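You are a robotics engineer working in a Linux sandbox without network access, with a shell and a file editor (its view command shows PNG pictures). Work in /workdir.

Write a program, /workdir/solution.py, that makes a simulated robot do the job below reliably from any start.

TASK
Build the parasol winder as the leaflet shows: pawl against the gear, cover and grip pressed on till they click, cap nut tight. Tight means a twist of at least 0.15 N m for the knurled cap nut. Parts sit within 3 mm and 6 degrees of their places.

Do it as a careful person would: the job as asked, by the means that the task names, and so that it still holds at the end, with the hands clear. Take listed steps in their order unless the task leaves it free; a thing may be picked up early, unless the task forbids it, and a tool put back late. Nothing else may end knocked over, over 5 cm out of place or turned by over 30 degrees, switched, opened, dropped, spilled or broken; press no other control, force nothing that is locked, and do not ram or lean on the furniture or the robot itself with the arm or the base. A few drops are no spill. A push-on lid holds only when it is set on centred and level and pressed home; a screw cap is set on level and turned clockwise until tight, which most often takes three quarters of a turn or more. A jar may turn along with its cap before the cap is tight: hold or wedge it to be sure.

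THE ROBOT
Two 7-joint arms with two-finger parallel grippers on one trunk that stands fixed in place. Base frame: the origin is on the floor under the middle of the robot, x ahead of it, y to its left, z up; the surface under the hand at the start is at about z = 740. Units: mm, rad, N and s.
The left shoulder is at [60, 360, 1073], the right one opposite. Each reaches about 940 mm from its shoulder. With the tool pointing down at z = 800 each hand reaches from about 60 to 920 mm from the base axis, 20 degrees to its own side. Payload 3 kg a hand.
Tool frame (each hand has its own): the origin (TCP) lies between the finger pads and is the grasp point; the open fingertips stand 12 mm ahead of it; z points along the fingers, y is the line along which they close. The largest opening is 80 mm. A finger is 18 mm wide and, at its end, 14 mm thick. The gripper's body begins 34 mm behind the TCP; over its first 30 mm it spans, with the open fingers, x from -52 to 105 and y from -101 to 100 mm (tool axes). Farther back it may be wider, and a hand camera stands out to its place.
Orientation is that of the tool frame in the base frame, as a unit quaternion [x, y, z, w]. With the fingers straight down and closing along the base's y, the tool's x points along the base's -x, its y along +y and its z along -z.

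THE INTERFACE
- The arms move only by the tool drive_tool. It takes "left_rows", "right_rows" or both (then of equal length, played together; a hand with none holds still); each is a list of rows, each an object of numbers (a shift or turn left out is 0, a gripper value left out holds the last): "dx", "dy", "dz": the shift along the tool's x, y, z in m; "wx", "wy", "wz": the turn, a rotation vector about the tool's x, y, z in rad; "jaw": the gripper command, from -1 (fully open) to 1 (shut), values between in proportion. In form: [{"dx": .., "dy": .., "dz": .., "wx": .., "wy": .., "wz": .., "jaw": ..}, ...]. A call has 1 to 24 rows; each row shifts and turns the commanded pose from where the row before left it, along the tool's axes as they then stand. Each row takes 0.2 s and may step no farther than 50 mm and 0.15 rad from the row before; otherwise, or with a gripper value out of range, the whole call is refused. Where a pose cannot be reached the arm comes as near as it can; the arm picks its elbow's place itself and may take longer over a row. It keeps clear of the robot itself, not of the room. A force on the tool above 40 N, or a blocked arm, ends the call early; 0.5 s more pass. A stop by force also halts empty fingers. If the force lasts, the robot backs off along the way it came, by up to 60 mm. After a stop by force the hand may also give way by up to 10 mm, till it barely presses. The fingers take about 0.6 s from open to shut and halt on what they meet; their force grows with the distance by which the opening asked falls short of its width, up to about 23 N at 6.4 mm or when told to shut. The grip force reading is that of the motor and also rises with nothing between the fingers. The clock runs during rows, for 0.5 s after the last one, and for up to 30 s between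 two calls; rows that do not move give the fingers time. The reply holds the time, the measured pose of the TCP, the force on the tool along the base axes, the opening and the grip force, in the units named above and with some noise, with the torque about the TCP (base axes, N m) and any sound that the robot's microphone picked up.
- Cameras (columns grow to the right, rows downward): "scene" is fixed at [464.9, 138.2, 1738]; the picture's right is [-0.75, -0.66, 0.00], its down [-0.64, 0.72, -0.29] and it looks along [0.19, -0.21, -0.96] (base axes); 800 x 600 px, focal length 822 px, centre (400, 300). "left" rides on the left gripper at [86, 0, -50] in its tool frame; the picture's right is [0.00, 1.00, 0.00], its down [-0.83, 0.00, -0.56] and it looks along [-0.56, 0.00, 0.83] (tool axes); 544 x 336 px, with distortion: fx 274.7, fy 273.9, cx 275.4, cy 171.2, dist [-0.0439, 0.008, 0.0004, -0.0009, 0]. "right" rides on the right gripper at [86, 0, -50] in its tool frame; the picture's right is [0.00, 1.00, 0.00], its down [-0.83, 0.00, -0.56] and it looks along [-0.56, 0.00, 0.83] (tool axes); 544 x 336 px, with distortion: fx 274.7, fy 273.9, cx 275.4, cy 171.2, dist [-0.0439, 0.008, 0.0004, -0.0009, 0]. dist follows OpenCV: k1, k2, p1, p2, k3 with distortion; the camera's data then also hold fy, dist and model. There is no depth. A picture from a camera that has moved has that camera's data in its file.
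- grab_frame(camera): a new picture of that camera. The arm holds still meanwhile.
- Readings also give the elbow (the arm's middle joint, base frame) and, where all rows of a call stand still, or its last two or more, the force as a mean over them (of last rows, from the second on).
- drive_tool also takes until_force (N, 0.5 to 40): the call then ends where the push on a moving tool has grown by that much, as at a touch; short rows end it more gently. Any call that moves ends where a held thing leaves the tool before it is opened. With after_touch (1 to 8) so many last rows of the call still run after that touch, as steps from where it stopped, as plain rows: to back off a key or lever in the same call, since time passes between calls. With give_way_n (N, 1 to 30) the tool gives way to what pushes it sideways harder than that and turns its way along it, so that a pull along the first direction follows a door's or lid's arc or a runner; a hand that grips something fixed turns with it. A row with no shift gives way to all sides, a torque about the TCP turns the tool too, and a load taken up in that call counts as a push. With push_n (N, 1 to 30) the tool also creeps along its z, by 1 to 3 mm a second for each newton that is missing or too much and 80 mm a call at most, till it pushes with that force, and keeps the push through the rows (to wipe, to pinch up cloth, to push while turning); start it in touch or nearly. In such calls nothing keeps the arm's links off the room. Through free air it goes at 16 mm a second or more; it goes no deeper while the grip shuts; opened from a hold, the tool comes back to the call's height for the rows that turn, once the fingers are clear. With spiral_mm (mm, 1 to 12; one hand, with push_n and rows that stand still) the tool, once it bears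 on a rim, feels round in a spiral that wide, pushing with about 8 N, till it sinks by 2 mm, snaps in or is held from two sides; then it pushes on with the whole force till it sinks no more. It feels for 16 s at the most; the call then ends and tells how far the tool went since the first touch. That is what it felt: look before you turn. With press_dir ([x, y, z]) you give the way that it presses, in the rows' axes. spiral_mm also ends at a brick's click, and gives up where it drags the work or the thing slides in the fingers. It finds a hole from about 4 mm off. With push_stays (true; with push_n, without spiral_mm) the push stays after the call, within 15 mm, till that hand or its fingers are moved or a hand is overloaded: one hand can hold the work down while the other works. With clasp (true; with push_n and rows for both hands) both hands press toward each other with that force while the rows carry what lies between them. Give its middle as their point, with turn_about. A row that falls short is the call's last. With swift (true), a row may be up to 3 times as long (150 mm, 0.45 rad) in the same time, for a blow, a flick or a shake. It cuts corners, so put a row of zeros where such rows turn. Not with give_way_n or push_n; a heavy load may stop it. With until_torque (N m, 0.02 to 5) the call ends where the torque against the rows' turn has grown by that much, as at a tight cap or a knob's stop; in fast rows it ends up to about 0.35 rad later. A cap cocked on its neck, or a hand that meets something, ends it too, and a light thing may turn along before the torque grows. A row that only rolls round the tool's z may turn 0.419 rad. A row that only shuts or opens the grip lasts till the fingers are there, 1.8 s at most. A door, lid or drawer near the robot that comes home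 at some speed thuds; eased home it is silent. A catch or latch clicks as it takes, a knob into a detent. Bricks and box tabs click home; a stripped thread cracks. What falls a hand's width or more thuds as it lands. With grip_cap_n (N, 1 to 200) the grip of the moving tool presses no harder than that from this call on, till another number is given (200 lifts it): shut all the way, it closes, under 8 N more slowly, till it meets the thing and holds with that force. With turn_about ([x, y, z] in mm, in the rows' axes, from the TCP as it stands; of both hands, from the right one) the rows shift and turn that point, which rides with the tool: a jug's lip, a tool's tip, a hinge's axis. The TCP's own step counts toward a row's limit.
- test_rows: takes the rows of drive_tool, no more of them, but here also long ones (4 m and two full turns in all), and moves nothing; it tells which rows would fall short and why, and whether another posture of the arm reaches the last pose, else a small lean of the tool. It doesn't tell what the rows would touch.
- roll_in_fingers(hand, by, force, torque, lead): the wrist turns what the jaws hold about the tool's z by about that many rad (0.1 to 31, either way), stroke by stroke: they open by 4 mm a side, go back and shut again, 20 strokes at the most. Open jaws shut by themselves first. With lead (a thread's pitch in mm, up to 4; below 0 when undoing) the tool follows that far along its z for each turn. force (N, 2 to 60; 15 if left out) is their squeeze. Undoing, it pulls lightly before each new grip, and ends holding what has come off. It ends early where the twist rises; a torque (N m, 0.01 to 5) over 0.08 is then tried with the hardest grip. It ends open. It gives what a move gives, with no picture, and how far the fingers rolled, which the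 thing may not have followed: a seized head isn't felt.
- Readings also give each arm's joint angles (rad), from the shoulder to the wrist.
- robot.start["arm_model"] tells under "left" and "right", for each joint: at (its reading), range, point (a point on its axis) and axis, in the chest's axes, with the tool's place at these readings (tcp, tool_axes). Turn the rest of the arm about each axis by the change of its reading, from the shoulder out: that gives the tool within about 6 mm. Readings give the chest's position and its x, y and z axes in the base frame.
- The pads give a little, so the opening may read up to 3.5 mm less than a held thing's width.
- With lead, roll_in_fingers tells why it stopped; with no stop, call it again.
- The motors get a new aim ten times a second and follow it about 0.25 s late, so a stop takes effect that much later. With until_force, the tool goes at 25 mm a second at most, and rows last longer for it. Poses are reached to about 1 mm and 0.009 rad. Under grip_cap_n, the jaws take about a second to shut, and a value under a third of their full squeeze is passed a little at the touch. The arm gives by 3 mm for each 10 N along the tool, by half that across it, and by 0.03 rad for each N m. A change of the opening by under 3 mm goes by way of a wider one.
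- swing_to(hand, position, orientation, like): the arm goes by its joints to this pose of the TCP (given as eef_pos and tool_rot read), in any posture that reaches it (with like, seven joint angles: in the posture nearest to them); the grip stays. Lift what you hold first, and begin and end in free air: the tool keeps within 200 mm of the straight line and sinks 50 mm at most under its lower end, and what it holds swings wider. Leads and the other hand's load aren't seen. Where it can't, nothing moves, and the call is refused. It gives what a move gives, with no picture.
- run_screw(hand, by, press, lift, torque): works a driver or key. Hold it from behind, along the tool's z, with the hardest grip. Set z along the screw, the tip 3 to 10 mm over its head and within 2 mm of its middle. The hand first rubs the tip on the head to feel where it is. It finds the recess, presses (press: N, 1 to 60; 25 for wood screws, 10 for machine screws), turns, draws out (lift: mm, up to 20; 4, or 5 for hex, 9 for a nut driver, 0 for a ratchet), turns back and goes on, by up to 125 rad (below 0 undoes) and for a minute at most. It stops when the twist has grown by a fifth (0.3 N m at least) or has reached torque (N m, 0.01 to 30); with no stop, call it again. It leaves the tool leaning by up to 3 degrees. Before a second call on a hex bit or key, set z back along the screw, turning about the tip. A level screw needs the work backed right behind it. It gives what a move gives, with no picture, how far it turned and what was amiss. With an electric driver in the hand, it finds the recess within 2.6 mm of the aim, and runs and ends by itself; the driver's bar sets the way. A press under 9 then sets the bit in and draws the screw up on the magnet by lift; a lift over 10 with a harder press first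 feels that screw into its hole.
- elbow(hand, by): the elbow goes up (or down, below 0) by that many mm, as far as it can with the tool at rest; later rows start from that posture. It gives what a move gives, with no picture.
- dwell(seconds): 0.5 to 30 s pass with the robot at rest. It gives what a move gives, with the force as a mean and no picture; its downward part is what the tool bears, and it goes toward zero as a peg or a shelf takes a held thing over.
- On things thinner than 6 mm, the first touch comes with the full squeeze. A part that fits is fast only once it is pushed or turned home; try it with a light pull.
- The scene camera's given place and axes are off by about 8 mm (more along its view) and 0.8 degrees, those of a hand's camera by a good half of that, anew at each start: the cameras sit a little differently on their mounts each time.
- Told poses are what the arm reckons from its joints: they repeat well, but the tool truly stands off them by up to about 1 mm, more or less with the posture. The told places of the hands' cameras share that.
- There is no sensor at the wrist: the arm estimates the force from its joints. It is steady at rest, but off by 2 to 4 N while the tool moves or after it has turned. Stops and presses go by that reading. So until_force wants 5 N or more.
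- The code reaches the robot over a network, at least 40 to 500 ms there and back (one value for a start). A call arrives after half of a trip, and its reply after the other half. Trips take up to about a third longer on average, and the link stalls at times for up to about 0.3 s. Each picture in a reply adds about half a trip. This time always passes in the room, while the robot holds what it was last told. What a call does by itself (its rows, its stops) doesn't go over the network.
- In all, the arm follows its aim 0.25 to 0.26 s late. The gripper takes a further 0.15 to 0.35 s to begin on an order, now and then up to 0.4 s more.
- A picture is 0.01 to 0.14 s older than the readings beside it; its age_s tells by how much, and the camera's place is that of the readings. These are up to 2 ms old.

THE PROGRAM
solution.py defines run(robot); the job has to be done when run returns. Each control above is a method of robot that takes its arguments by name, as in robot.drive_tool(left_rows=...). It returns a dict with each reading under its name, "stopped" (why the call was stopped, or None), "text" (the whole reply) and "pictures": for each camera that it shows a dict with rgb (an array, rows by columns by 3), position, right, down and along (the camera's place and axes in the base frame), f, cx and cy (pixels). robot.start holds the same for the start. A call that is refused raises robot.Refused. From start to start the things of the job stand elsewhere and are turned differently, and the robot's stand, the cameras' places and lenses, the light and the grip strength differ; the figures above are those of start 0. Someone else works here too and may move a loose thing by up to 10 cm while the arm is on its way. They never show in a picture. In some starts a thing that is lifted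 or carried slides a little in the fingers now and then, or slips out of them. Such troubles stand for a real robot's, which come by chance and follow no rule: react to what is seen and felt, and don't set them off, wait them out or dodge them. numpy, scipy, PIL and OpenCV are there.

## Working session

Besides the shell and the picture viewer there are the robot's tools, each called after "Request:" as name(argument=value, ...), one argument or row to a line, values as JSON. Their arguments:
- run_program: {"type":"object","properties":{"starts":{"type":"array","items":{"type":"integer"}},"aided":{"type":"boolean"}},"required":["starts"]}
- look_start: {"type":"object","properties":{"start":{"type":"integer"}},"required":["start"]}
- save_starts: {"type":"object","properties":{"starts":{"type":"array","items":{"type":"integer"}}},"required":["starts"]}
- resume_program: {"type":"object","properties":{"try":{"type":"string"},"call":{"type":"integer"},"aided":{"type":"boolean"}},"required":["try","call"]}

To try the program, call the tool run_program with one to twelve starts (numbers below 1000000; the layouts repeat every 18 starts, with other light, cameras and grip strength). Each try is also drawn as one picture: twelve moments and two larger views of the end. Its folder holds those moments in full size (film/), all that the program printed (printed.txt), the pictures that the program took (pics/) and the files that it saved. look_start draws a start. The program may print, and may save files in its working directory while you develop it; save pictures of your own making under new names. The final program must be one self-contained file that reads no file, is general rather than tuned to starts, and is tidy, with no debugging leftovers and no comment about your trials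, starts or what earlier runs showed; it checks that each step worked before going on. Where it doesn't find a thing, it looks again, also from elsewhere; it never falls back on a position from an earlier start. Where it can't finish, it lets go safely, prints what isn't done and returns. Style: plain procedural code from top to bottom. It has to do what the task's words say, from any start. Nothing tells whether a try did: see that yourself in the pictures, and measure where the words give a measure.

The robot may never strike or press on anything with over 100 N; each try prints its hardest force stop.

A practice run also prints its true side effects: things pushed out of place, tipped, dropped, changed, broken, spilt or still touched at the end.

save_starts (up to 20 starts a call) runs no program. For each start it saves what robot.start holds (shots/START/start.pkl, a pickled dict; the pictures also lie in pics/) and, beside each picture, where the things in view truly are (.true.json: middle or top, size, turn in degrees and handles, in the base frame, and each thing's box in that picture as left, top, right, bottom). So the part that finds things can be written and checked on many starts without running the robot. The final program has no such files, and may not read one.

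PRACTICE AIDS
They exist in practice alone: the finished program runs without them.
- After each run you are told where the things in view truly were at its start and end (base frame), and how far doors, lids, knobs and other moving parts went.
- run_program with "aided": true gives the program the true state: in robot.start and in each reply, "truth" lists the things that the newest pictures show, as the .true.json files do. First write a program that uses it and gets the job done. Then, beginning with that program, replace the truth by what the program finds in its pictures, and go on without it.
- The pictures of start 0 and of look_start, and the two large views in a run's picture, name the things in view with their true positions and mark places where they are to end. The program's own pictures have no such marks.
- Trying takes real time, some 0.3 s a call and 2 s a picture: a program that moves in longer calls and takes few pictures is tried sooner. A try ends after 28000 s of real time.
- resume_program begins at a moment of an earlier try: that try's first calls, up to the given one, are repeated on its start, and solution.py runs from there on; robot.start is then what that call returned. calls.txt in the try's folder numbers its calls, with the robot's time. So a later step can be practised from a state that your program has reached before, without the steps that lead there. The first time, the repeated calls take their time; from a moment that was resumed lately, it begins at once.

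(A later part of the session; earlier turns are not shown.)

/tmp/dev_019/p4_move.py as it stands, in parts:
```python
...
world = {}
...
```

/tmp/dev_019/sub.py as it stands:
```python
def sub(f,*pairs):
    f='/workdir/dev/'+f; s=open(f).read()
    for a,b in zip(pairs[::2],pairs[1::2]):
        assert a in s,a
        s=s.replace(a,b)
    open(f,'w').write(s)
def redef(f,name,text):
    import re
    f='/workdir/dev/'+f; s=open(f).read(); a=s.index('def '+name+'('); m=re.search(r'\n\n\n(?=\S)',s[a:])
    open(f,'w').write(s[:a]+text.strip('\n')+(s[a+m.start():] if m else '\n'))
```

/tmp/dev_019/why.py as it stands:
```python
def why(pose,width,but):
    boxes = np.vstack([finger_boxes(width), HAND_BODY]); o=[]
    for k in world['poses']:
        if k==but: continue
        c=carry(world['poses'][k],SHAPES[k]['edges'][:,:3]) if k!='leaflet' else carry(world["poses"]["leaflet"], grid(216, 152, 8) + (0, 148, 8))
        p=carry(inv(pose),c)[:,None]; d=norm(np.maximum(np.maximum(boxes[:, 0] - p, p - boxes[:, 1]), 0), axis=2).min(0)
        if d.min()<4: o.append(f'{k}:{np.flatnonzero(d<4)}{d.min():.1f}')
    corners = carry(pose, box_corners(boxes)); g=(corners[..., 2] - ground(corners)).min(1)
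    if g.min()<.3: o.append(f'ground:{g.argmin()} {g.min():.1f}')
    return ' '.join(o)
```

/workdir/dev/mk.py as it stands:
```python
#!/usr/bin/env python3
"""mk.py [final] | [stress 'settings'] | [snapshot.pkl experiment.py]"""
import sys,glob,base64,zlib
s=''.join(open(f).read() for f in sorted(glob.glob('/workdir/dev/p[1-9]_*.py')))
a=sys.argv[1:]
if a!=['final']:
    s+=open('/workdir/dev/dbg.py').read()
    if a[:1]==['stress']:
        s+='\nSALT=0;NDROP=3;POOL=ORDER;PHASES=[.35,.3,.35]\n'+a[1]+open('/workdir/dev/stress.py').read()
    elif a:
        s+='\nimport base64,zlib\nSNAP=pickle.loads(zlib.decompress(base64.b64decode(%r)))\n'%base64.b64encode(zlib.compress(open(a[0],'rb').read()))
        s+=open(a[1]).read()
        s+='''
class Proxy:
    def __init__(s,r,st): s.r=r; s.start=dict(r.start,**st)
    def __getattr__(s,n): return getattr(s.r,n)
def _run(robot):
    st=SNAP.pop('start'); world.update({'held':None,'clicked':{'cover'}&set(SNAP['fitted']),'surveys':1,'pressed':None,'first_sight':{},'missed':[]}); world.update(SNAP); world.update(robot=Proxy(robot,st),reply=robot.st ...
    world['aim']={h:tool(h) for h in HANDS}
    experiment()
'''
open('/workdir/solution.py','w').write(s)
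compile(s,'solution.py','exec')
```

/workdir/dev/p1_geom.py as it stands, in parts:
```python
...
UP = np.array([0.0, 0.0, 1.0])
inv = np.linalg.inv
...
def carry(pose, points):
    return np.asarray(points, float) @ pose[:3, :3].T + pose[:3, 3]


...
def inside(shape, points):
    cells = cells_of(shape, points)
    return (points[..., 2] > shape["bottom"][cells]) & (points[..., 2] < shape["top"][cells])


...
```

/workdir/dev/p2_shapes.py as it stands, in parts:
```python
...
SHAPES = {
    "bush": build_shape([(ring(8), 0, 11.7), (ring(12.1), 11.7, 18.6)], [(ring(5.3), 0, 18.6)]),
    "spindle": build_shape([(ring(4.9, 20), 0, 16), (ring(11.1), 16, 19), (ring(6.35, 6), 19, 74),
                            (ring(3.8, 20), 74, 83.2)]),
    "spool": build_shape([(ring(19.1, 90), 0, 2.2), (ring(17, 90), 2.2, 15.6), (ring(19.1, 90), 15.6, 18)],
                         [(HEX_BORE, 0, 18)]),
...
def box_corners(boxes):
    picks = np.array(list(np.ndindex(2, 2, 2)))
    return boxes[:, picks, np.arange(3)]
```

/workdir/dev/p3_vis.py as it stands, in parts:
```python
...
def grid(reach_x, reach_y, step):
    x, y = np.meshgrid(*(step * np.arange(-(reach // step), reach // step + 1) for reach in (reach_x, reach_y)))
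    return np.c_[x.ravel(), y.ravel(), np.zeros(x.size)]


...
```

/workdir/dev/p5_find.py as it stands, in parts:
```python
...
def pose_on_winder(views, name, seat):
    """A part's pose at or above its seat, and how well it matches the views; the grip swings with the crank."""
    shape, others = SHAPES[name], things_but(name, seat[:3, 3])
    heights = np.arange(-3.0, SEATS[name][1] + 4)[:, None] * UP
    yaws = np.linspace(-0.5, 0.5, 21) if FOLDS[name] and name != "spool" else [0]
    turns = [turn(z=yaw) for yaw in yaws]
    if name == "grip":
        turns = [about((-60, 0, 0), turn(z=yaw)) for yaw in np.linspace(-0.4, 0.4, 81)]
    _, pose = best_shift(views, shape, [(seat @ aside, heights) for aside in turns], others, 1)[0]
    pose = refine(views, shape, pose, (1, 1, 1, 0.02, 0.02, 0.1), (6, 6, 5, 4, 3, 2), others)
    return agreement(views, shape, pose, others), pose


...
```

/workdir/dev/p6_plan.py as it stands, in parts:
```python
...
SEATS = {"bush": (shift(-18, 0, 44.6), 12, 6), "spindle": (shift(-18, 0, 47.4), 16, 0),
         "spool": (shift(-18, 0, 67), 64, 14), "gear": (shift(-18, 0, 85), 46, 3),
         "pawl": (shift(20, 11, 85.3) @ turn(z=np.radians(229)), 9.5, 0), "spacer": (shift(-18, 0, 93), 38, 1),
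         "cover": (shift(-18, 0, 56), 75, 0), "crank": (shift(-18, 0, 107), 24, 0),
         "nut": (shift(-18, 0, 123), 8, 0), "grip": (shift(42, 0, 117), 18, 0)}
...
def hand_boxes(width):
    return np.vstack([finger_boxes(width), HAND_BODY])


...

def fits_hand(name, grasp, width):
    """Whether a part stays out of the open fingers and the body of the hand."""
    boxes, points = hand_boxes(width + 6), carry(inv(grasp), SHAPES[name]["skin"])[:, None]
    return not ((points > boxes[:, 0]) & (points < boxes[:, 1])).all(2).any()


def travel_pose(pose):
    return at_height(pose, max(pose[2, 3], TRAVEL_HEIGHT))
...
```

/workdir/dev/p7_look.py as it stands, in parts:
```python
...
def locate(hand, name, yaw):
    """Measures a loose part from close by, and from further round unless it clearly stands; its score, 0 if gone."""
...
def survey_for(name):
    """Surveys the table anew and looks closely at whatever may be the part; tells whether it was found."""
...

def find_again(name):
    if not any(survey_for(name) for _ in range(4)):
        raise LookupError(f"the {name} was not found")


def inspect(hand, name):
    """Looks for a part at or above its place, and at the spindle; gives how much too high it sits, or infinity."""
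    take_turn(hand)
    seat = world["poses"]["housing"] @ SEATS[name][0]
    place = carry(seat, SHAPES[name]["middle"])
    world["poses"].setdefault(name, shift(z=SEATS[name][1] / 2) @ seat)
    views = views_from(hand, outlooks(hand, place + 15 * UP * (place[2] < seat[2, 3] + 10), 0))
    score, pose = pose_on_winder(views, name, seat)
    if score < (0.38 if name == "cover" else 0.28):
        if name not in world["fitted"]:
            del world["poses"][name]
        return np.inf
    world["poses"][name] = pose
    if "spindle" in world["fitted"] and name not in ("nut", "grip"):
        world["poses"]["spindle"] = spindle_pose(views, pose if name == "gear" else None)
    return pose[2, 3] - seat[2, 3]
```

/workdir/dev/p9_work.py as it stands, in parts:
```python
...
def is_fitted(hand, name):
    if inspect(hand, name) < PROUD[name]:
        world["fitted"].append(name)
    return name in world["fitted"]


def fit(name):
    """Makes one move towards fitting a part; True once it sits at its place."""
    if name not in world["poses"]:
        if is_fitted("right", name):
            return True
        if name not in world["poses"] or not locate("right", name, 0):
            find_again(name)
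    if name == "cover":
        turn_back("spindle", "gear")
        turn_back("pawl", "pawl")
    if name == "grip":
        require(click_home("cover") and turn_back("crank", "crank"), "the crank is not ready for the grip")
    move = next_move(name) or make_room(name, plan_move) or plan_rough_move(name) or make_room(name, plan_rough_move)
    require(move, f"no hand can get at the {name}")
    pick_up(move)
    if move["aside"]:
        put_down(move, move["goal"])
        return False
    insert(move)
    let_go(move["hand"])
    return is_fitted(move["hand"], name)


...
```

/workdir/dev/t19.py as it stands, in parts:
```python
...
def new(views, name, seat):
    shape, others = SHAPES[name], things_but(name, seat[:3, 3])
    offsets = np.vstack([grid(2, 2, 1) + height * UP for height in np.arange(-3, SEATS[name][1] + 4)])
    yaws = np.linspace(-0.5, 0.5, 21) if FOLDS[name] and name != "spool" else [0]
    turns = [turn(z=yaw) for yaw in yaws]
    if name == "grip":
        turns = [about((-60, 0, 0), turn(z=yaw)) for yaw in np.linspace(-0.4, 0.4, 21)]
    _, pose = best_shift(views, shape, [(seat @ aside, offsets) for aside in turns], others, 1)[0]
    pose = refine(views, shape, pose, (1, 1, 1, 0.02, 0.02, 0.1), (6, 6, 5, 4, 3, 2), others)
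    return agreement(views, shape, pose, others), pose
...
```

```bash
cd /workdir; cat dev/p1_geom.py dev/p4_move.py; cat dev/t12.py; cat dev/sub.py
```

```text
"""Builds the parasol winder: bush, spindle, spool, gear, pawl, spacer, cover, crank, nut, grip.

Lengths are in mm and angles in rad. A pose is a 4x4 matrix. Each part's own frame has its origin
at the foot of its bore, with z up the bore. Parts are found by matching their edges in the
pictures of the hand cameras, which are first calibrated on the housing.
"""
from itertools import product

import cv2
import numpy as np
from scipy import ndimage, spatial
from scipy.spatial.transform import Rotation

# ---------------------------------------------------------------- poses

UP = np.array([0.0, 0.0, 1.0])
inv = np.linalg.inv
norm = np.linalg.norm


def frame(place=(0, 0, 0), axes=np.eye(3)):
    pose = np.eye(4)
    pose[:3, :3], pose[:3, 3] = axes, place
    return pose


def shift(x=0.0, y=0.0, z=0.0):
    return frame((x, y, z))


def turn(x=0.0, y=0.0, z=0.0):
    return frame(axes=cv2.Rodrigues(np.array([x, y, z], float))[0])


def turn_of(pose):
    return Rotation.from_matrix(pose[:3, :3]).as_rotvec()


def carry(pose, points):
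    return np.asarray(points, float) @ pose[:3, :3].T + pose[:3, 3]


def about(point, motion):
    return shift(*point) @ motion @ inv(shift(*point))


def yaw_of(pose):
    return np.arctan2(pose[1, 0], pose[0, 0])


def tilt_of(pose):
    return np.arccos(np.clip(pose[2, 2], -1, 1))


def wrap(angle, period=2 * np.pi):
    return (angle + period / 2) % period - period / 2


def between(a, b, share):
    axes = (a @ turn(*(share * turn_of(inv(a) @ b))))[:3, :3]
    return frame(a[:3, 3] + share * (b[:3, 3] - a[:3, 3]), axes)


# ---------------------------------------------------------------- shapes

def ring(radius, corners=36, x=0.0, y=0.0, start=0.0):
    angle = start + np.arange(corners) * 2 * np.pi / corners
    return np.c_[x + radius * np.cos(angle), y + radius * np.sin(angle)]


def slab(length, width, x=0.0, y=0.0):
    return np.array([[1, 1], [-1, 1], [-1, -1], [1, -1]]) * [length / 2, width / 2] + [x, y]


def star(*rings):
    return np.stack(rings, 1).reshape(-1, 2)


def cells_of(shape, points):
    cell = np.rint((points[..., :2] - shape["corner"]) / shape["grain"]).astype(int)
    return cell[..., 1].clip(0, shape["top"].shape[0] - 1), cell[..., 0].clip(0, shape["top"].shape[1] - 1)


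def inside(shape, points):
    cells = cells_of(shape, points)
    return (points[..., 2] > shape["bottom"][cells]) & (points[..., 2] < shape["top"][cells])


def prism_edges(outline, low, high, side, spacing):
    """Rows of: point, tangent, the normals of the two faces that meet there, and 1 if they meet smoothly."""
    rows = []
    along = np.c_[np.roll(outline, -1, 0) - outline, np.zeros(len(outline))]
    length = norm(along, axis=1)
    along /= length[:, None]
    outward = side * np.cross(along, UP)
    for i, corner in enumerate(outline):
        count = max(1, round(length[i] / spacing))
        for share in (np.arange(count) + 0.5) / count:
            point = corner + share * length[i] * along[i, :2]
            rows.append([*point, high, *along[i], *outward[i], *UP, 0])
            rows.append([*point, low, *along[i], *outward[i], *-UP, 0])
        count = round((high - low) / spacing) if side > 0 else 0
        for share in (np.arange(count) + 0.5) / max(count, 1):
            smooth = outward[i] @ outward[i - 1] > 0.8
            rows.append([*corner, low + share * (high - low), *UP, *outward[i], *outward[i - 1], smooth])
    return rows


def build_shape(solids, holes=(), spacing=1.2, grain=0.2):
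    """A thing made of upright prisms (outline, low, high): its height maps, edge points and sparser skin points."""
    corners = np.vstack([np.c_[outline, np.full(len(outline), z)] for outline, *levels in solids for z in levels])
    corner = corners[:, :2].min(0) - 2
    size = np.ceil((corners[:, :2].max(0) + 2 - corner) / grain).astype(int)[::-1]
    bottom, top = np.full(size, 1e3, np.float32), np.full(size, -1e3, np.float32)
    rows = []
    for side, prisms in ((1, solids), (-1, holes)):
        for outline, low, high in prisms:
            cells = np.rint((outline - corner) / grain * 16).astype(np.int32)
            area = cv2.fillPoly(np.zeros(size, np.uint8), [cells], 1, shift=4) > 0
            if side > 0:
                bottom[area], top[area] = np.minimum(bottom[area], low), np.maximum(top[area], high)
            elif high < top[area].max():
                bottom[area] = high
            else:
                top[area] = low
            rows += prism_edges(outline, low, high, side, spacing)
    shape = {"corner": corner, "grain": grain, "bottom": bottom, "top": top, "solids": solids, "corners": corners,
             "middle": (corners.min(0) + corners.max(0)) / 2, "span": norm(np.ptp(corners, axis=0))}
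    rows = np.array(rows)
    level = rows[:, 5] == 0
    beside = rows[:, :3] + 2 * grain * (rows[:, 6:9] + np.where(level, -1, 1)[:, None] * rows[:, 9:12])
    shape["edges"] = rows = rows[~inside(shape, beside)]
    shape["skin"] = rows[np.unique(rows[:, :3] // 4, axis=0, return_index=True)[1], :3]
    return shape


def barrelled(shape, heights, swell):
    """Widens a round shape by a factor that changes with the height, and rounds off its top."""
    for points in (shape["edges"], shape["skin"]):
        points[:, :2] *= np.interp(points[:, 2], heights, swell)[:, None]
    shape["edges"][shape["edges"][:, 2] == heights[-1], 12] = 1
    return shape


# ---------------------------------------------------------------- arms

HANDS = {"left": 1, "right": -1}
OTHER = {"left": "right", "right": "left"}
DOWN = turn(y=np.pi)
STILL = {"dx": 0.0}
world = {}


def require(condition, trouble):
    if not condition:
        raise RuntimeError(trouble)


def command(name, **arguments):
    """Calls the robot, keeps its newest readings, and notes the sounds of clips that take or give."""
    try:
        reply = getattr(world["robot"], name)(**arguments)
    except world["robot"].Refused as refusal:
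        raise RuntimeError(f"{name} was refused ({refusal})") from refusal
    if "left_eef_pos" in reply:
        world["reply"] = reply
    sounds = " ".join(line for line in reply["text"].splitlines() if line.startswith("heard"))
    if "snap" in sounds:
        world["clicked"].add(world["pressed"])
    if "pop" in sounds:
        world["clicked"].discard("cover")
    return reply


def reading(hand, name):
    return np.array(world["reply"][f"{hand}_{name}"], float)


def tool(hand):
    return frame(reading(hand, "eef_pos"), Rotation.from_quat(reading(hand, "tool_rot")).as_matrix())


def hand_pose(place, yaw=0.0, pitch=0.0):
    """Fingers down; at yaw 0 the camera is on the robot's side, and a pitch above 0 raises it."""
    return shift(*place) @ turn(z=yaw) @ turn(y=pitch) @ DOWN


def arm_state(hand, joints):
    """The tool's pose at these joint angles, and its motion for each joint."""
    model = world["robot"].start["arm_model"][hand]
    pose = frame(world["robot"].start["chest position"], np.transpose(world["robot"].start["chest axes"]))
    axes, points = [], []
    for point, axis, angle in zip(np.array(model["point"]), np.array(model["axis"]), joints - model["at"]):
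        axes.append(pose[:3, :3] @ axis)
        points.append(carry(pose, point))
        link = turn(*(axis * angle))
        link[:3, 3] = point - link[:3, :3] @ point
        pose = pose @ link
    pose = pose @ frame(model["tcp"], np.transpose(model["tool_axes"]))
    return pose, np.c_[np.cross(axes, pose[:3, 3] - points) / 400, axes].T


def bearing(hand, pose):
    x, y, _ = pose[:3, 3] - world["robot"].start["arm_model"][hand]["point"][0]
    return np.arctan2(y, x)


def wrist_yaw(hand, pose):
    """The tool's turn about the vertical, counted within the range of the last joint."""
    axes = pose @ DOWN
    yaw = np.arctan2(axes[1, 0] - axes[0, 1], axes[0, 0] + axes[1, 1])
    middle = bearing(hand, pose) - HANDS[hand] * np.pi / 4
    return middle + wrap(yaw - middle)


def posture(hand, pose):
    """Joint angles, elbow up, that reach a pose, and how far they stay from their limits (below 0: no reach)."""
    low, high = np.transpose(world["robot"].start["arm_model"][hand]["range"])
    low[3] = max(low[3], 0.5)
    side, towards = HANDS[hand], bearing(hand, pose)
    joints = np.array([-side * towards, 0.5, 0, 1.9, 0, 0.75, side * (wrist_yaw(hand, pose) - towards)])
    ease = np.array([1, 1, 0.3, 1, 1, 1, 1])
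    for _ in range(25):
        reached, motion = arm_state(hand, joints)
        error = np.r_[(pose[:3, 3] - reached[:3, 3]) / 400, turn_of(pose @ inv(reached))]
        if norm(error) < 0.002:
            return joints, min((joints - low).min(), (high - joints).min())
        step = ease * (motion.T @ np.linalg.solve((motion * ease) @ motion.T + 0.002 * np.eye(6), error))
        joints = np.clip(joints + step / max(1, 2 * norm(step)), low, high)
    return joints, -1.0


def glide(hand, start, goal, step, spin):
    """Poses from start to goal in even steps, turning the way that the wrist can."""
    yaws = [wrist_yaw(hand, pose) for pose in (start, goal)]
    first, last = (pose @ turn(z=yaw) for pose, yaw in zip((start, goal), yaws))
    angle = abs(yaws[1] - yaws[0]) + norm(turn_of(inv(first) @ last))
    count = int(np.ceil(max(norm(goal[:3, 3] - start[:3, 3]) / step, angle / spin, 1e-6)))
    return [between(first, last, share) @ turn(z=-np.interp(share, (0, 1), yaws))
            for share in np.arange(1, count + 1) / count]


def rows_of(poses):
    rows = []
    for before, after in zip(poses, poses[1:]):
        step = inv(before) @ after
        values = np.r_[step[:3, 3] / 1000, turn_of(step)].tolist()
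        rows.append(dict(zip(("dx", "dy", "dz", "wx", "wy", "wz"), values)))
    return rows


def route(hand, goals, step=40.0, spin=0.14):
    poses = [world["aim"][hand]]
    for goal in goals:
        poses += glide(hand, poses[-1], goal, step, spin)
    return rows_of(poses)


def drive(hand, rows, **options):
    return command("drive_tool", **{f"{hand}_rows": rows}, **options)


def go(hand, *goals, step=40.0, spin=0.14, **options):
    """Moves through the poses. Rows count from the commanded pose, which is not told, so it is tracked here."""
    start = world["aim"][hand]
    rows = route(hand, goals, step, spin) + ([] if options else [STILL])
    for first in range(0, len(rows), 24):
        reply = drive(hand, rows[first:first + 24], **options)
        if reply["stopped"]:
            break
    miss = inv(goals[-1]) @ tool(hand)
    arrived = not reply["stopped"] and norm(miss[:3, 3]) < 4 and norm(turn_of(miss)) < 0.03
    trust = 0.25 + min(0.5, norm(goals[-1][:3, 3] - start[:3, 3]) / 400)
    world["aim"][hand] = between(goals[-1], tool(hand), trust) if arrived else tool(hand)
    return arrived


def swing(hand, goal):
    """Moves the empty hand by its joints, in stages; unlike rows, this keeps the elbow up and off the walls."""
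    for pose in glide(hand, world["aim"][hand], goal, 220, 1.6):
        joints, margin = posture(hand, pose)
        try:
            require(margin > 0, "no posture")
            reply = command("swing_to", hand=hand, position=pose[:3, 3].tolist(), like=joints.tolist(),
                            orientation=Rotation.from_matrix(pose[:3, :3]).as_quat().tolist())
        except RuntimeError:
            if not go(hand, pose, step=30):
                return False
            continue
        arrived = not reply["stopped"] and norm(tool(hand)[:3, 3] - pose[:3, 3]) < 4
        world["aim"][hand] = pose if arrived else tool(hand)
        if reply["stopped"]:
            return False
    return True


def rest(seconds=0.5):
    return command("dwell", seconds=seconds)


def open_to(hand, width, **options):
    drive(hand, [{"jaw": float(np.clip(1 - width / 40, -1, 1))}], **options)
    return float(reading(hand, "gripper_width"))


def at_height(pose, z):
    return shift(z=z - pose[2, 3]) @ pose
"""t12.py PART SEED N : drops a part in a random steady pose near the winder or the leaflet, and plans its recovery"""
exec(open('dev/t4.py').read().split("if __name__")[0])
exec(open('dev/why.py').read())
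rng=np.random.default_rng(int(sys.argv[2])); from collections import Counter
for n in sys.argv[1].split(','):
  C=Counter(); T0=time.time()
  for k in range(int(sys.argv[3])):
    s=rng.integers(18); H=setup(s); world['fitted']=list(ORDER[:ORDER.index(n)])
    for m in world['fitted']: world['poses'][m]=H@SEATS[m][0]
    c0=carry(world['poses'][n],SHAPES[n]['middle']); LF=inv(world['poses']['leaflet']); kind=k%3
    R_=([np.eye(4)]*(n!='spindle')+TOPPLED[n]); R_=R_[rng.integers(len(R_))]
    for tries in range(9999):
        if tries>300: kind=0
        c=[c0+np.r_[rng.normal(0,45,2),0],carry(H,np.r_[rng.normal(0,55,2),0]),carry(H,(rng.uniform(-200,200),rng.uniform(150,230),0))][kind]
        A=turn(z=rng.uniform(0,7))@R_@turn(z=rng.uniform(0,7)*(FOLDS[n]!=1 and n!='gear'))
        P_=set_down(n,A,c,support(n,c)); pts=carry(P_,SHAPES[n]['edges'][:,:3])
        if (pts[:,2]-support(n,pts)).min()>-1.6 and carry(LF,pts)[:,2].min()>3 and (support(n,pts)>support(n,c)-2).mean()>.7: break
    world['poses'][n]=P_; t0=time.time(); chain=[f't{np.degrees(tilt_of(P_)):.0f}']
    for _ in range(6):
        mv=plan_move(n); who=n; tag=''
        if not mv:
            who=in_the_way(n,plan_move); mv=who and (plan_move(who) or plan_rough_move(who))
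        if not mv: who=n; tag='R'; mv=plan_rough_move(n)
        if not mv:
            who=in_the_way(n,plan_rough_move); mv=who and (plan_move(who) or plan_rough_move(who))
        if not mv:
            chain.append('NONE'); Q=world['poses'][n]; cl=obstacles(n); G=list(rough_grasps(n)); ok=[g for g,w,c_ in G if clearance(Q@g,w+6,cl)>1.5]
            print('     clear',len(ok),'margin',max([posture(h,Q@g)[1] for g in ok for h in HANDS]+[-9]),'reach',sum(in_reach(h,Q@g) for g in ok for h in HANDS),sum(in_reach(h,Q@g,travel_pose(Q@g)) for g in ok for h in HANDS),'leaf',L(world['poses']['leaflet'])[:32],Counter(' '.join(x.split(':')[0] for x in why(Q@g,w+6,n).split() if ':' in x) for g,w,_ in G[::5]).most_common(4)); break
        if not mv['aside']: chain.append('fit'); break
        g=mv['goal']; mid=carry(g,SHAPES[who]['middle']); fall=carry(g,SHAPES[who]['corners'])[:,2].min()-ground(mid)-1
        sk=SHAPES[who]['edges'][:,:3]-SHAPES[who]['skin'].mean(0); q=g.copy()
        while True:
            q2=max([turn(*v,0)@q for v in ring(.02,16)],key=lambda q:(sk@q[2,:3]).min())
            if (sk@q2[2,:3]).min()<=(sk@q[2,:3]).min()+1e-3: break
            q=q2
        chain.append(tag+f'{np.degrees(tilt_of(g))/10:.0f}0>{np.degrees(tilt_of(q))/10:.0f}0'+(f'f{fall/5:.0f}x5' if fall>3 else '') if who==n else 'aside')
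        world['poses'][who]=set_down(who,q if tilt_of(q)>.1 else turn(z=yaw_of(q)),mid,ground(mid))
    C[' '.join(chain)]+=1
    if chain[-1]!='fit': print('  ',s,chain,L(P_@shift(*SHAPES[n]['middle'])),'x',c[0].round(),round(time.time()-t0),flush=True)
  print(n,dict(sorted(C.items())),round(time.time()-T0),flush=True)
def sub(f,*pairs):
    f='/workdir/dev/'+f; s=open(f).read()
    for a,b in zip(pairs[::2],pairs[1::2]):
        assert a in s,a
        s=s.replace(a,b)
    open(f,'w').write(s)
def redef(f,name,text):
    import re
    f='/workdir/dev/'+f; s=open(f).read(); a=s.index('def '+name+'('); m=re.search(r'\n\n\n(?=\S)',s[a:])
    open(f,'w').write(s[:a]+text.strip('\n')+(s[a+m.start():] if m else '\n'))
```

```bash
cd /workdir; for f in runs/01[6-9]*/printed.txt runs/02*/printed.txt; do awk -v f=$f '/pick .* aside/{p=$0; n=$2; w=""; next} p&&/grasped/{w=$0; sub(/.* w /,"w ",w)} p&&(/search|detect/)&&$2==n{x=$0; sub(/.*</,"<",x); split(f,a,"/"); print a[2], p, w, x; p=""}' $f; done | sort -k3,3 -s | cut -c1-170
```

```text
022_start0 pick bush left aside t0.0 z1 z 22.0 pitch 0.7 yaws -28.0 -60.0 open 14 w 22.8 ag 0.56 <bush -133,-296 z-11 y347 t180>
022_start0 pick bush left aside t1.9 z1 z -3.0 pitch 2.44 yaws -90.0 -90.0 open 14 w 14.6 ag 0.61 <bush -92,-186 z-18 y219 t71>
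022_start0 pick bush right aside t0.0 z1 z 22.0 pitch 0.7 yaws 89.0 60.0 open 14 w 22.8 ag 0.38 <bush -92,-172 z-11 y164 t0>
022_start1 pick bush right aside t0.5 z1 z 17.0 pitch 1.4 yaws 135.0 180.0 open 6 w 22.7 ag 0.52 <bush -2,-179 z-11 y22 t0>
022_start14 pick bush left aside t0.0 z1 z 21.0 pitch 0.87 yaws -41.0 -150.0 open 14 w 22.7 ag 0.5 <bush 91,-169 z-11 y292 t0>
023_start0 pick bush left aside t0.0 z1 z 22.0 pitch 0.7 yaws -28.0 -60.0 open 14 w 22.8 ag 0.51 <bush -129,-270 z-11 y351 t180>
023_start0 pick bush left aside t1.7 z2 z -2.0 pitch 2.27 yaws -46.0 -90.0 open 14 Trying again: the bush was not grasped. <bush -130,-271 z-11 y359 t180>
023_start0 pick bush left aside t1.7 z2 z -2.0 pitch 2.27 yaws -148.0 -90.0 open 14 w 14.5 ag 0.66 <bush -94,-186 z-18 y96 t71>
023_start1 pick bush left aside t0.3 z1 z 21.0 pitch 0.87 yaws -176.0 -30.0 open 8 w 22.5 ag 0.39 <bush -2,-176 z-11 y316 t0>
023_start22 pick bush right aside t0.0 z1 z 23.0 pitch 0.52 yaws 177.0 90.0 open 7 w 23.2 ag 0.52 <bush 29,-171 z-11 y216 t0>
023_start2 pick cover left aside t0.7 z1 z 21.0 pitch 1.57 yaws -75.0 -28.0 open 14 w 42.8 ag 0.63 <cover -11,-226 z-11 y54 t90>
023_start2 pick cover left aside t0.2 z1 z 50.0 pitch 1.09 yaws -135.0 -101.0 open 14  <cover -11,-226 z-11 y54 t90>
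023_start2 pick cover left aside t0.0 z1 z 48.0 pitch 0.82 yaws -150.0 -124.0 open 14 Trying again: the cover was not grasped. <cover -12,-217 z-11 y51 t90>
023_start2 pick cover left aside t0.2 z1 z 50.0 pitch 1.1 yaws -135.0 -96.0 open 14  <cover -12,-217 z-11 y51 t90>
023_start2 pick cover right aside t0.7 z1 z 21.0 pitch 1.56 yaws 135.0 25.0 open 14 w 43.6 ag 0.46 <cover -52,-231 z-11 y304 t90>
023_start2 pick cover right aside t0.0 z1 z 44.0 pitch 0.84 yaws 150.0 127.0 open 14  <cover -49,-228 z-11 y307 t90>
023_start2 pick cover right aside t0.0 z1 z 43.0 pitch 0.71 yaws 150.0 126.0 open 14  <cover -49,-228 z-11 y307 t90>
023_start2 pick cover left aside t0.7 z1 z 21.0 pitch 1.56 yaws -150.0 -37.0 open 14 w 43.6 ag 0.58 <cover -12,-230 z-11 y64 t90>
023_start2 pick cover right aside t0.0 z1 z 44.0 pitch 0.84 yaws -90.0 126.0 open 14  <cover -14,-229 z-11 y66 t90>
023_start2 pick cover right aside t0.7 z1 z 21.0 pitch 1.56 yaws 150.0 24.0 open 14 w 43.2 ag 0.54 <cover -23,-205 z-11 y300 t0>
022_start22 pick gear left aside t3.1 z1 z -7.0 pitch 2.97 yaws -12.0 -90.0 open 14 w 37.8 ag 0.45 <gear 75,-184 z-11 y255 t180>
022_start22 pick gear right aside t1.6 z19 z -7.0 pitch 2.79 yaws 89.0 134.0 open 14 w 37.8 ag 0.51 <gear 56,-204 z-11 y336 t0>
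023_start22 pick gear left aside t3.1 z1 z -7.0 pitch 2.97 yaws -83.0 -90.0 open 14 w 37.8 ag 0.51 <gear 75,-185 z-11 y225 t180>
023_start22 pick gear right aside t1.6 z19 z -7.0 pitch 2.79 yaws 90.0 134.0 open 14 w 37.8 ag 0.52 <gear 74,-185 z-18 y325 t90>
023_start22 pick gear left aside t0.4 z1 z 10.0 pitch 0.7 yaws -27.0 -90.0 open 14 w 38.1 ag 0.52 <gear 74,-183 z-11 y313 t0>
017_start23 pick grip left aside z 34.0 pitch 1.22 yaws -9.0 -119.0 open 14 w 21.1 ag 0.35 <grip -32,-169 z-11 y237 t180>
019_start18 pick grip right aside z 33.0 pitch 1.4 yaws 179.0 63.0 open 14 w 21.0 ag 0.69 <grip -126,204 z-16 y100 t90>
021_start5 pick grip right aside t0.0 z1 z 37.0 pitch 0.7 yaws -81.0 90.0 open 14 w 21.0 ag 0.42 <grip -30,-172 z-11 y77 t0>
022_start6 pick grip right aside t0.0 z1 z 35.0 pitch 1.05 yaws 36.0 150.0 open 14 w 21.1 ag 0.51 <grip 16,-169 z-11 y224 t0>
023_start14 pick grip right aside t0.4 z11 z 18.0 pitch 1.57 yaws 2.0 150.0 open 14 w 21.3 ag 0.65 <grip 13,-177 z-11 y59 t0>
022_start2 pick pawl right aside t0.0 z1 z 14.0 pitch 0.12 yaws 120.0 90.0 open 14 w 27.4 ag 0.67 <pawl -30,-186 z-11 y71 t0>
023_start2 pick pawl right aside t0.0 z1 z 14.0 pitch 0.12 yaws 120.0 90.0 open 14 w 28.4 ag 0.67 <pawl -30,-186 z-11 y84 t0>
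017_start23 pick spacer right aside z 3.0 pitch 1.57 yaws -2.0 89.0 open 9 w 21.1 ag 0.43 <spacer -33,-171 z-14 y89 t90>
017_start23 pick spacer left aside z 14.0 pitch 0.7 yaws -92.0 -91.0 open 13 w 21.4 ag 0.47 <spacer -30,-169 z-11 y11 t180>
021_start5 pick spacer right aside t0.8 z13 z 8.0 pitch 1.92 yaws 178.0 120.0 open 8 w 21.4 ag 0.52 <spacer 97,171 z-14 y357 t90>
021_start5 pick spacer right aside t0.8 z13 z 8.0 pitch 1.92 yaws 178.0 120.0 open 9 w 21.4 ag 0.55 <spacer -42,-176 z-11 y15 t0>
022_start2 pick spacer right aside t0.3 z1 z 18.0 pitch 0.7 yaws 182.0 90.0 open 11 w 21.4 ag 0.42 <spacer -30,-186 z-11 y135 t0>
023_start2 pick spacer right aside t0.3 z1 z 18.0 pitch 0.7 yaws 183.0 90.0 open 11 w 21.4 ag 0.35 <spacer -30,-186 z-11 y135 t0>
019_start33 pick spindle left aside z 38.0 pitch 1.75 yaws -91.0 -88.0 open 6 w 11.5 ag 0.44 <spindle -75,-200 z-18 y92 t96>
022_start14 pick spindle left aside t1.7 z1 z 40.0 pitch 1.57 yaws -11.0 -90.0 open 14 w 11.4 ag 0.56 <spindle 105,-199 z-22 y280 t96>
023_start0 pick spindle right aside t1.7 z1 z 5.0 pitch 1.57 yaws -19.0 90.0 open 14 w 8.8 ag 0.47 <spindle -93,-214 z-18 y271 t96>
023_start14 pick spindle left aside t1.7 z1 z 40.0 pitch 1.57 yaws -5.0 -90.0 open 14 w 11.4 ag 0.56 <spindle 105,-199 z-18 y89 t96>
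022_start27 pick spool left aside t0.3 z1 z 15.0 pitch 1.22 yaws -180.0 -60.0 open 14 w 36.5 ag 0.44 <spool -74,-215 z-11 y268 t0>
```

```bash
cd /workdir; export OMP_NUM_THREADS=1 OPENBLAS_NUM_THREADS=1; cat > /tmp/e.py <<'E'
exec(open('/workdir/dev/sub.py').read())
sub('p5_find.py','''    heights = np.arange(-3.0, SEATS[name][1] + 4)[:, None] * UP
''','''    offsets = np.vstack([grid(2, 2, 1) + height * UP for height in np.arange(-3, SEATS[name][1] + 4)])
''','np.linspace(-0.4, 0.4, 81)','np.linspace(-0.4, 0.4, 21)','(seat @ aside, heights)','(seat @ aside, offsets)')
redef('p6_plan.py','fits_hand','''
def fits_hand(name, grasp, width):
    """Whether a part and the open hand stay out of each other."""
    boxes, points = hand_boxes(width + 6), carry(inv(grasp), SHAPES[name]["skin"])[:, None]
    return not (((points > boxes[:, 0]) & (points < boxes[:, 1])).all(2).any()
                or inside(SHAPES[name], carry(grasp, box_corners(boxes))).any())
''')
sub('p7_look.py','''def find_again(name):
    if not any(survey_for(name) for _ in range(4)):
        raise LookupError(f"the {name} was not found")


''','','else 0.28):','else 0.3):')
sub('p9_work.py','''def fit(name):
    """Makes one move towards fitting a part; True once it sits at its place."""
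    if name not in world["poses"]:
        if is_fitted("right", name):
            return True
        if name not in world["poses"] or not locate("right", name, 0):
            find_again(name)
''','''def find_again(name):
    """Looks for a lost part at its place and all over the table, with the two hands by turns."""
    for hand in ("right", "left") * 2:
        if is_fitted(hand, name) or (name in world["poses"] and locate(hand, name, 0)) or survey_for(name):
            return
    raise LookupError(f"the {name} was not found")


def fit(name):
    """Makes one move towards fitting a part; True once it sits at its place."""
    if name not in world["poses"]:
        find_again(name)
    if name in world["fitted"]:
        return True
''')
E
python3 /tmp/e.py; python3 dev/mk.py; cat dev/t16.py; python3 dev/t18.py 023 | cut -c1-200; time python3 dev/t12.py cover 1 12
```

```text
exec(open('/workdir/dev/common.py').read())
for d in sorted(glob.glob('/workdir/runs/02[12]*')):
    run=os.path.basename(d); ws=sorted(int(os.path.basename(f)[1:-4]) for f in glob.glob(d+'/w*.pkl'))
    if not ws: continue
    snap(run,ws[0]); out=[]
    if world['fitted']: continue
    for n in ORDER:
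        if n not in world['poses']: out.append(n+':?'); 
        else:
            t=time.time(); m=plan_move(n)
            out.append(f"{n[:3]}:"+('NONE' if not m else f"{m['hand'][0]}{'A' if m['aside'] else ''} x{m['grasp'][0,3]:.0f} z{m['grasp'][2,3]:.0f} p{tilt_of(m['grasp']@DOWN):.1f}"))
        world['fitted'].append(n); world['poses'][n]=world['poses']['housing']@SEATS[n][0]
    print(run[4:],' | '.join(out),flush=True)
023_start0 (222, 0) spin [-17.8  -1.1] spacer [-17.7  -1.8] F [ 0.  1. -1.] (222, -10)
023_start1 (223, -3) spin [-18.7  -0.7] spacer [-18.5  -0.2] F [1. 0. 1.] (223, -8)
023_start10 None
023_start14 (221, 1) fit grip (222, -4) spin [-18.9   0.1] spacer [-18.9  -0.2] F [ 2. -1. -0.] (222, -7)
023_start17 (222, -1) spin [-19.   -0.1] spacer [-18.3   0.2] F [-0. -2. -1.] (222, -1)
023_start2 (220, -2) tight nut (221, -7) spin [-18.3   0.4] spacer [-17.8   0.7] F [ 1. -1.  3.] (221, -9)
023_start22 (222, -1) spin [-18.3   0.7] spacer [-18.3  -0.5] F [ 2. -1. -1.] (222, -8)
023_start3 (222, -1) spin [-18.8  -1.1] spacer [-18.8  -1.2] F [ 5.  3. -1.] (222, -10)Traceback (most recent call last):
  File "/workdir/dev/t12.py", line 23, in <module>
    if not mv: who=n; tag='R'; mv=plan_rough_move(n)
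                                  ~~~~~~~~~~~~~~~^^^
  File "/workdir/dev/p6_plan.py", line 218, in plan_rough_move
    return plan_setting_down(name, HANDS, rough_grasps(name))
  File "/workdir/dev/p6_plan.py", line 206, in plan_setting_down
    move = plan(name, hands, holds, lambda grasp, width: ways_to_rest(name, spot, grasp, width))
  File "/workdir/dev/p6_plan.py", line 143, in plan
    effort = cost + strain(hand, pose) + 5 / room + 2 * times_missed(pose)
                                                        ~~~~~~~~~~~~^^^^^^
  File "/workdir/dev/p6_plan.py", line 125, in times_missed
    steps = [inv(pose) @ missed for missed in world["missed"]]
                                              ~~~~~^^^^^^^^^^
KeyError: 'missed'

real	0m0.782s
user	0m0.693s
sys	0m0.064s
```

```bash
cd /workdir; export OMP_NUM_THREADS=1 OPENBLAS_NUM_THREADS=1; sed -i "s/H=setup(s); world\['fitted'\]/H=setup(s); world['missed']=[]; world['fitted']/" dev/t12.py; sed -i 's/02\[12\]\*/023*/' dev/t16.py; (python3 dev/t12.py cover,pawl,crank 1 12 > /tmp/o1.txt 2>&1 & python3 dev/t16.py; wait); cat /tmp/o1.txt
```

```text
start0 bus:l x-0 z24 p0.0 | spi:r x0 z60 p0.0 | spo:r x-0 z24 p0.0 | gea:r x-0 z16 p0.0 | paw:r x-1 z14 p0.0 | spa:l x-0 z16 p0.0 | cov:l x14 z46 p0.0 | cra:r x0 z16 p0.0 | nut:r x-0 z14 p0.0 | gri:r x0 z26 p0.0
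start1 bus:l x-0 z24 p0.0 | spi:r x0 z60 p0.0 | spo:l x0 z24 p0.0 | gea:r x-0 z16 p0.0 | paw:r x-1 z14 p0.0 | spa:l x0 z16 p0.0 | cov:l x14 z46 p0.0 | cra:r x0 z16 p0.0 | nut:r x0 z14 p0.0 | gri:r x0 z26 p0.0
start10 bus:l x-0 z24 p0.0 | spi:l x0 z60 p0.0 | spo:l x-0 z24 p0.0 | gea:r x-0 z16 p0.0 | paw:r x-1 z14 p0.0 | spa:l x-0 z16 p0.0 | cov:l x14 z46 p0.0 | cra:r x0 z16 p0.0 | nut:r x-0 z14 p0.0 | gri:r x0 z26 p0.0
start14 bus:l x-0 z24 p0.0 | spi:l x0 z60 p0.0 | spo:l x-0 z24 p0.0 | gea:r x-0 z16 p0.0 | paw:r x-1 z14 p0.0 | spa:l x-0 z16 p0.0 | cov:l x14 z46 p0.0 | cra:l x-0 z16 p0.0 | nut:r x0 z14 p0.0 | gri:r x0 z26 p0.0
start17 bus:r x-0 z24 p0.0 | spi:r x0 z60 p0.0 | spo:r x0 z24 p0.0 | gea:r x-0 z16 p0.0 | paw:r x-1 z14 p0.0 | spa:l x-0 z20 p0.0 | cov:l x14 z46 p0.0 | cra:r x0 z23 p0.0 | nut:r x-0 z14 p0.0 | gri:r x0 z26 p0.0
start2 bus:l x-0 z24 p0.0 | spi:l x0 z60 p0.4 | spo:l x0 z24 p0.0 | gea:r x-0 z16 p0.0 | paw:r x-1 z14 p0.0 | spacer:? | cov:l x13 z46 p0.2 | cra:r x-1 z23 p0.2 | nut:r x-0 z14 p0.0 | gri:r x0 z26 p0.0
start22 bus:l x0 z24 p0.0 | spi:l x0 z60 p0.0 | spo:l x-0 z24 p0.0 | gea:r x-0 z16 p0.0 | paw:r x-1 z14 p0.0 | spa:l x-0 z16 p0.0 | cov:l x14 z46 p0.0 | cra:r x0 z23 p0.0 | nut:r x-0 z14 p0.0 | gri:r x0 z26 p0.0
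start3 bus:l x-0 z24 p0.0 | spi:r x0 z60 p0.0 | spo:l x0 z24 p0.0 | gea:r x-0 z16 p0.0 | paw:r x-1 z14 p0.0 | spa:l x-0 z16 p0.0 | cov:l x14 z46 p0.0 | cra:l x1 z23 p0.2 | nut:r x0 z17 p0.0 | gri:r x0 z26 p0.0
cover {'t0 fit': 2, 't90 00>00 fit': 3, 't90 20>00 fit': 1, 't90 R40>00 fit': 5, 't90 R40>40 fit': 1} 62
     clear 3 margin 0.654115867213521 reach 6 6 leaf [ -0. 200. -10.] yaw 0.0 lean [  [('board leaflet ground', 127), ('board leaflet crank ground', 32), ('board leaflet', 13), ('leaflet ground', 9)]
   11 ['t90', 'NONE'] [  6.9 182.2  -5.6] yaw 9.8 lean [  9.8 -80.2] x 792.0 3
pawl {'t0 R00>00 fit': 4, 't0 fit': 2, 't90 NONE': 1, 't90 R40>00 fit': 1, 't90 R40>00f1x5 fit': 1, 't90 R40>00f3x5 fit': 1, 't90 R40>00f5x5 fit': 1, 't90 R50>00f1x5 fit': 1} 31
     clear 2 margin 0.06940514151602128 reach 0 0 leaf [  0. 200. -10.] yaw 0.0 lean [  [('board leaflet ground', 185), ('board leaflet', 24), ('leaflet', 18), ('board leaflet cover ground', 5)]
   8 ['t90', 'NONE'] [-12.6 170.5  -0. ] yaw 172.4 lean [ -7.6 -82.4] x 830.0 4
crank {'t0 fit': 3, 't171 R120>100 30>00 fit': 1, 't90 00>00 fit': 1, 't90 10>00 fit': 1, 't90 30>00 fit': 1, 't90 40>00f4x5 fit': 2, 't90 40>40 fit': 1, 't90 NONE': 1, 't90 R50>00 fit': 1} 22
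```

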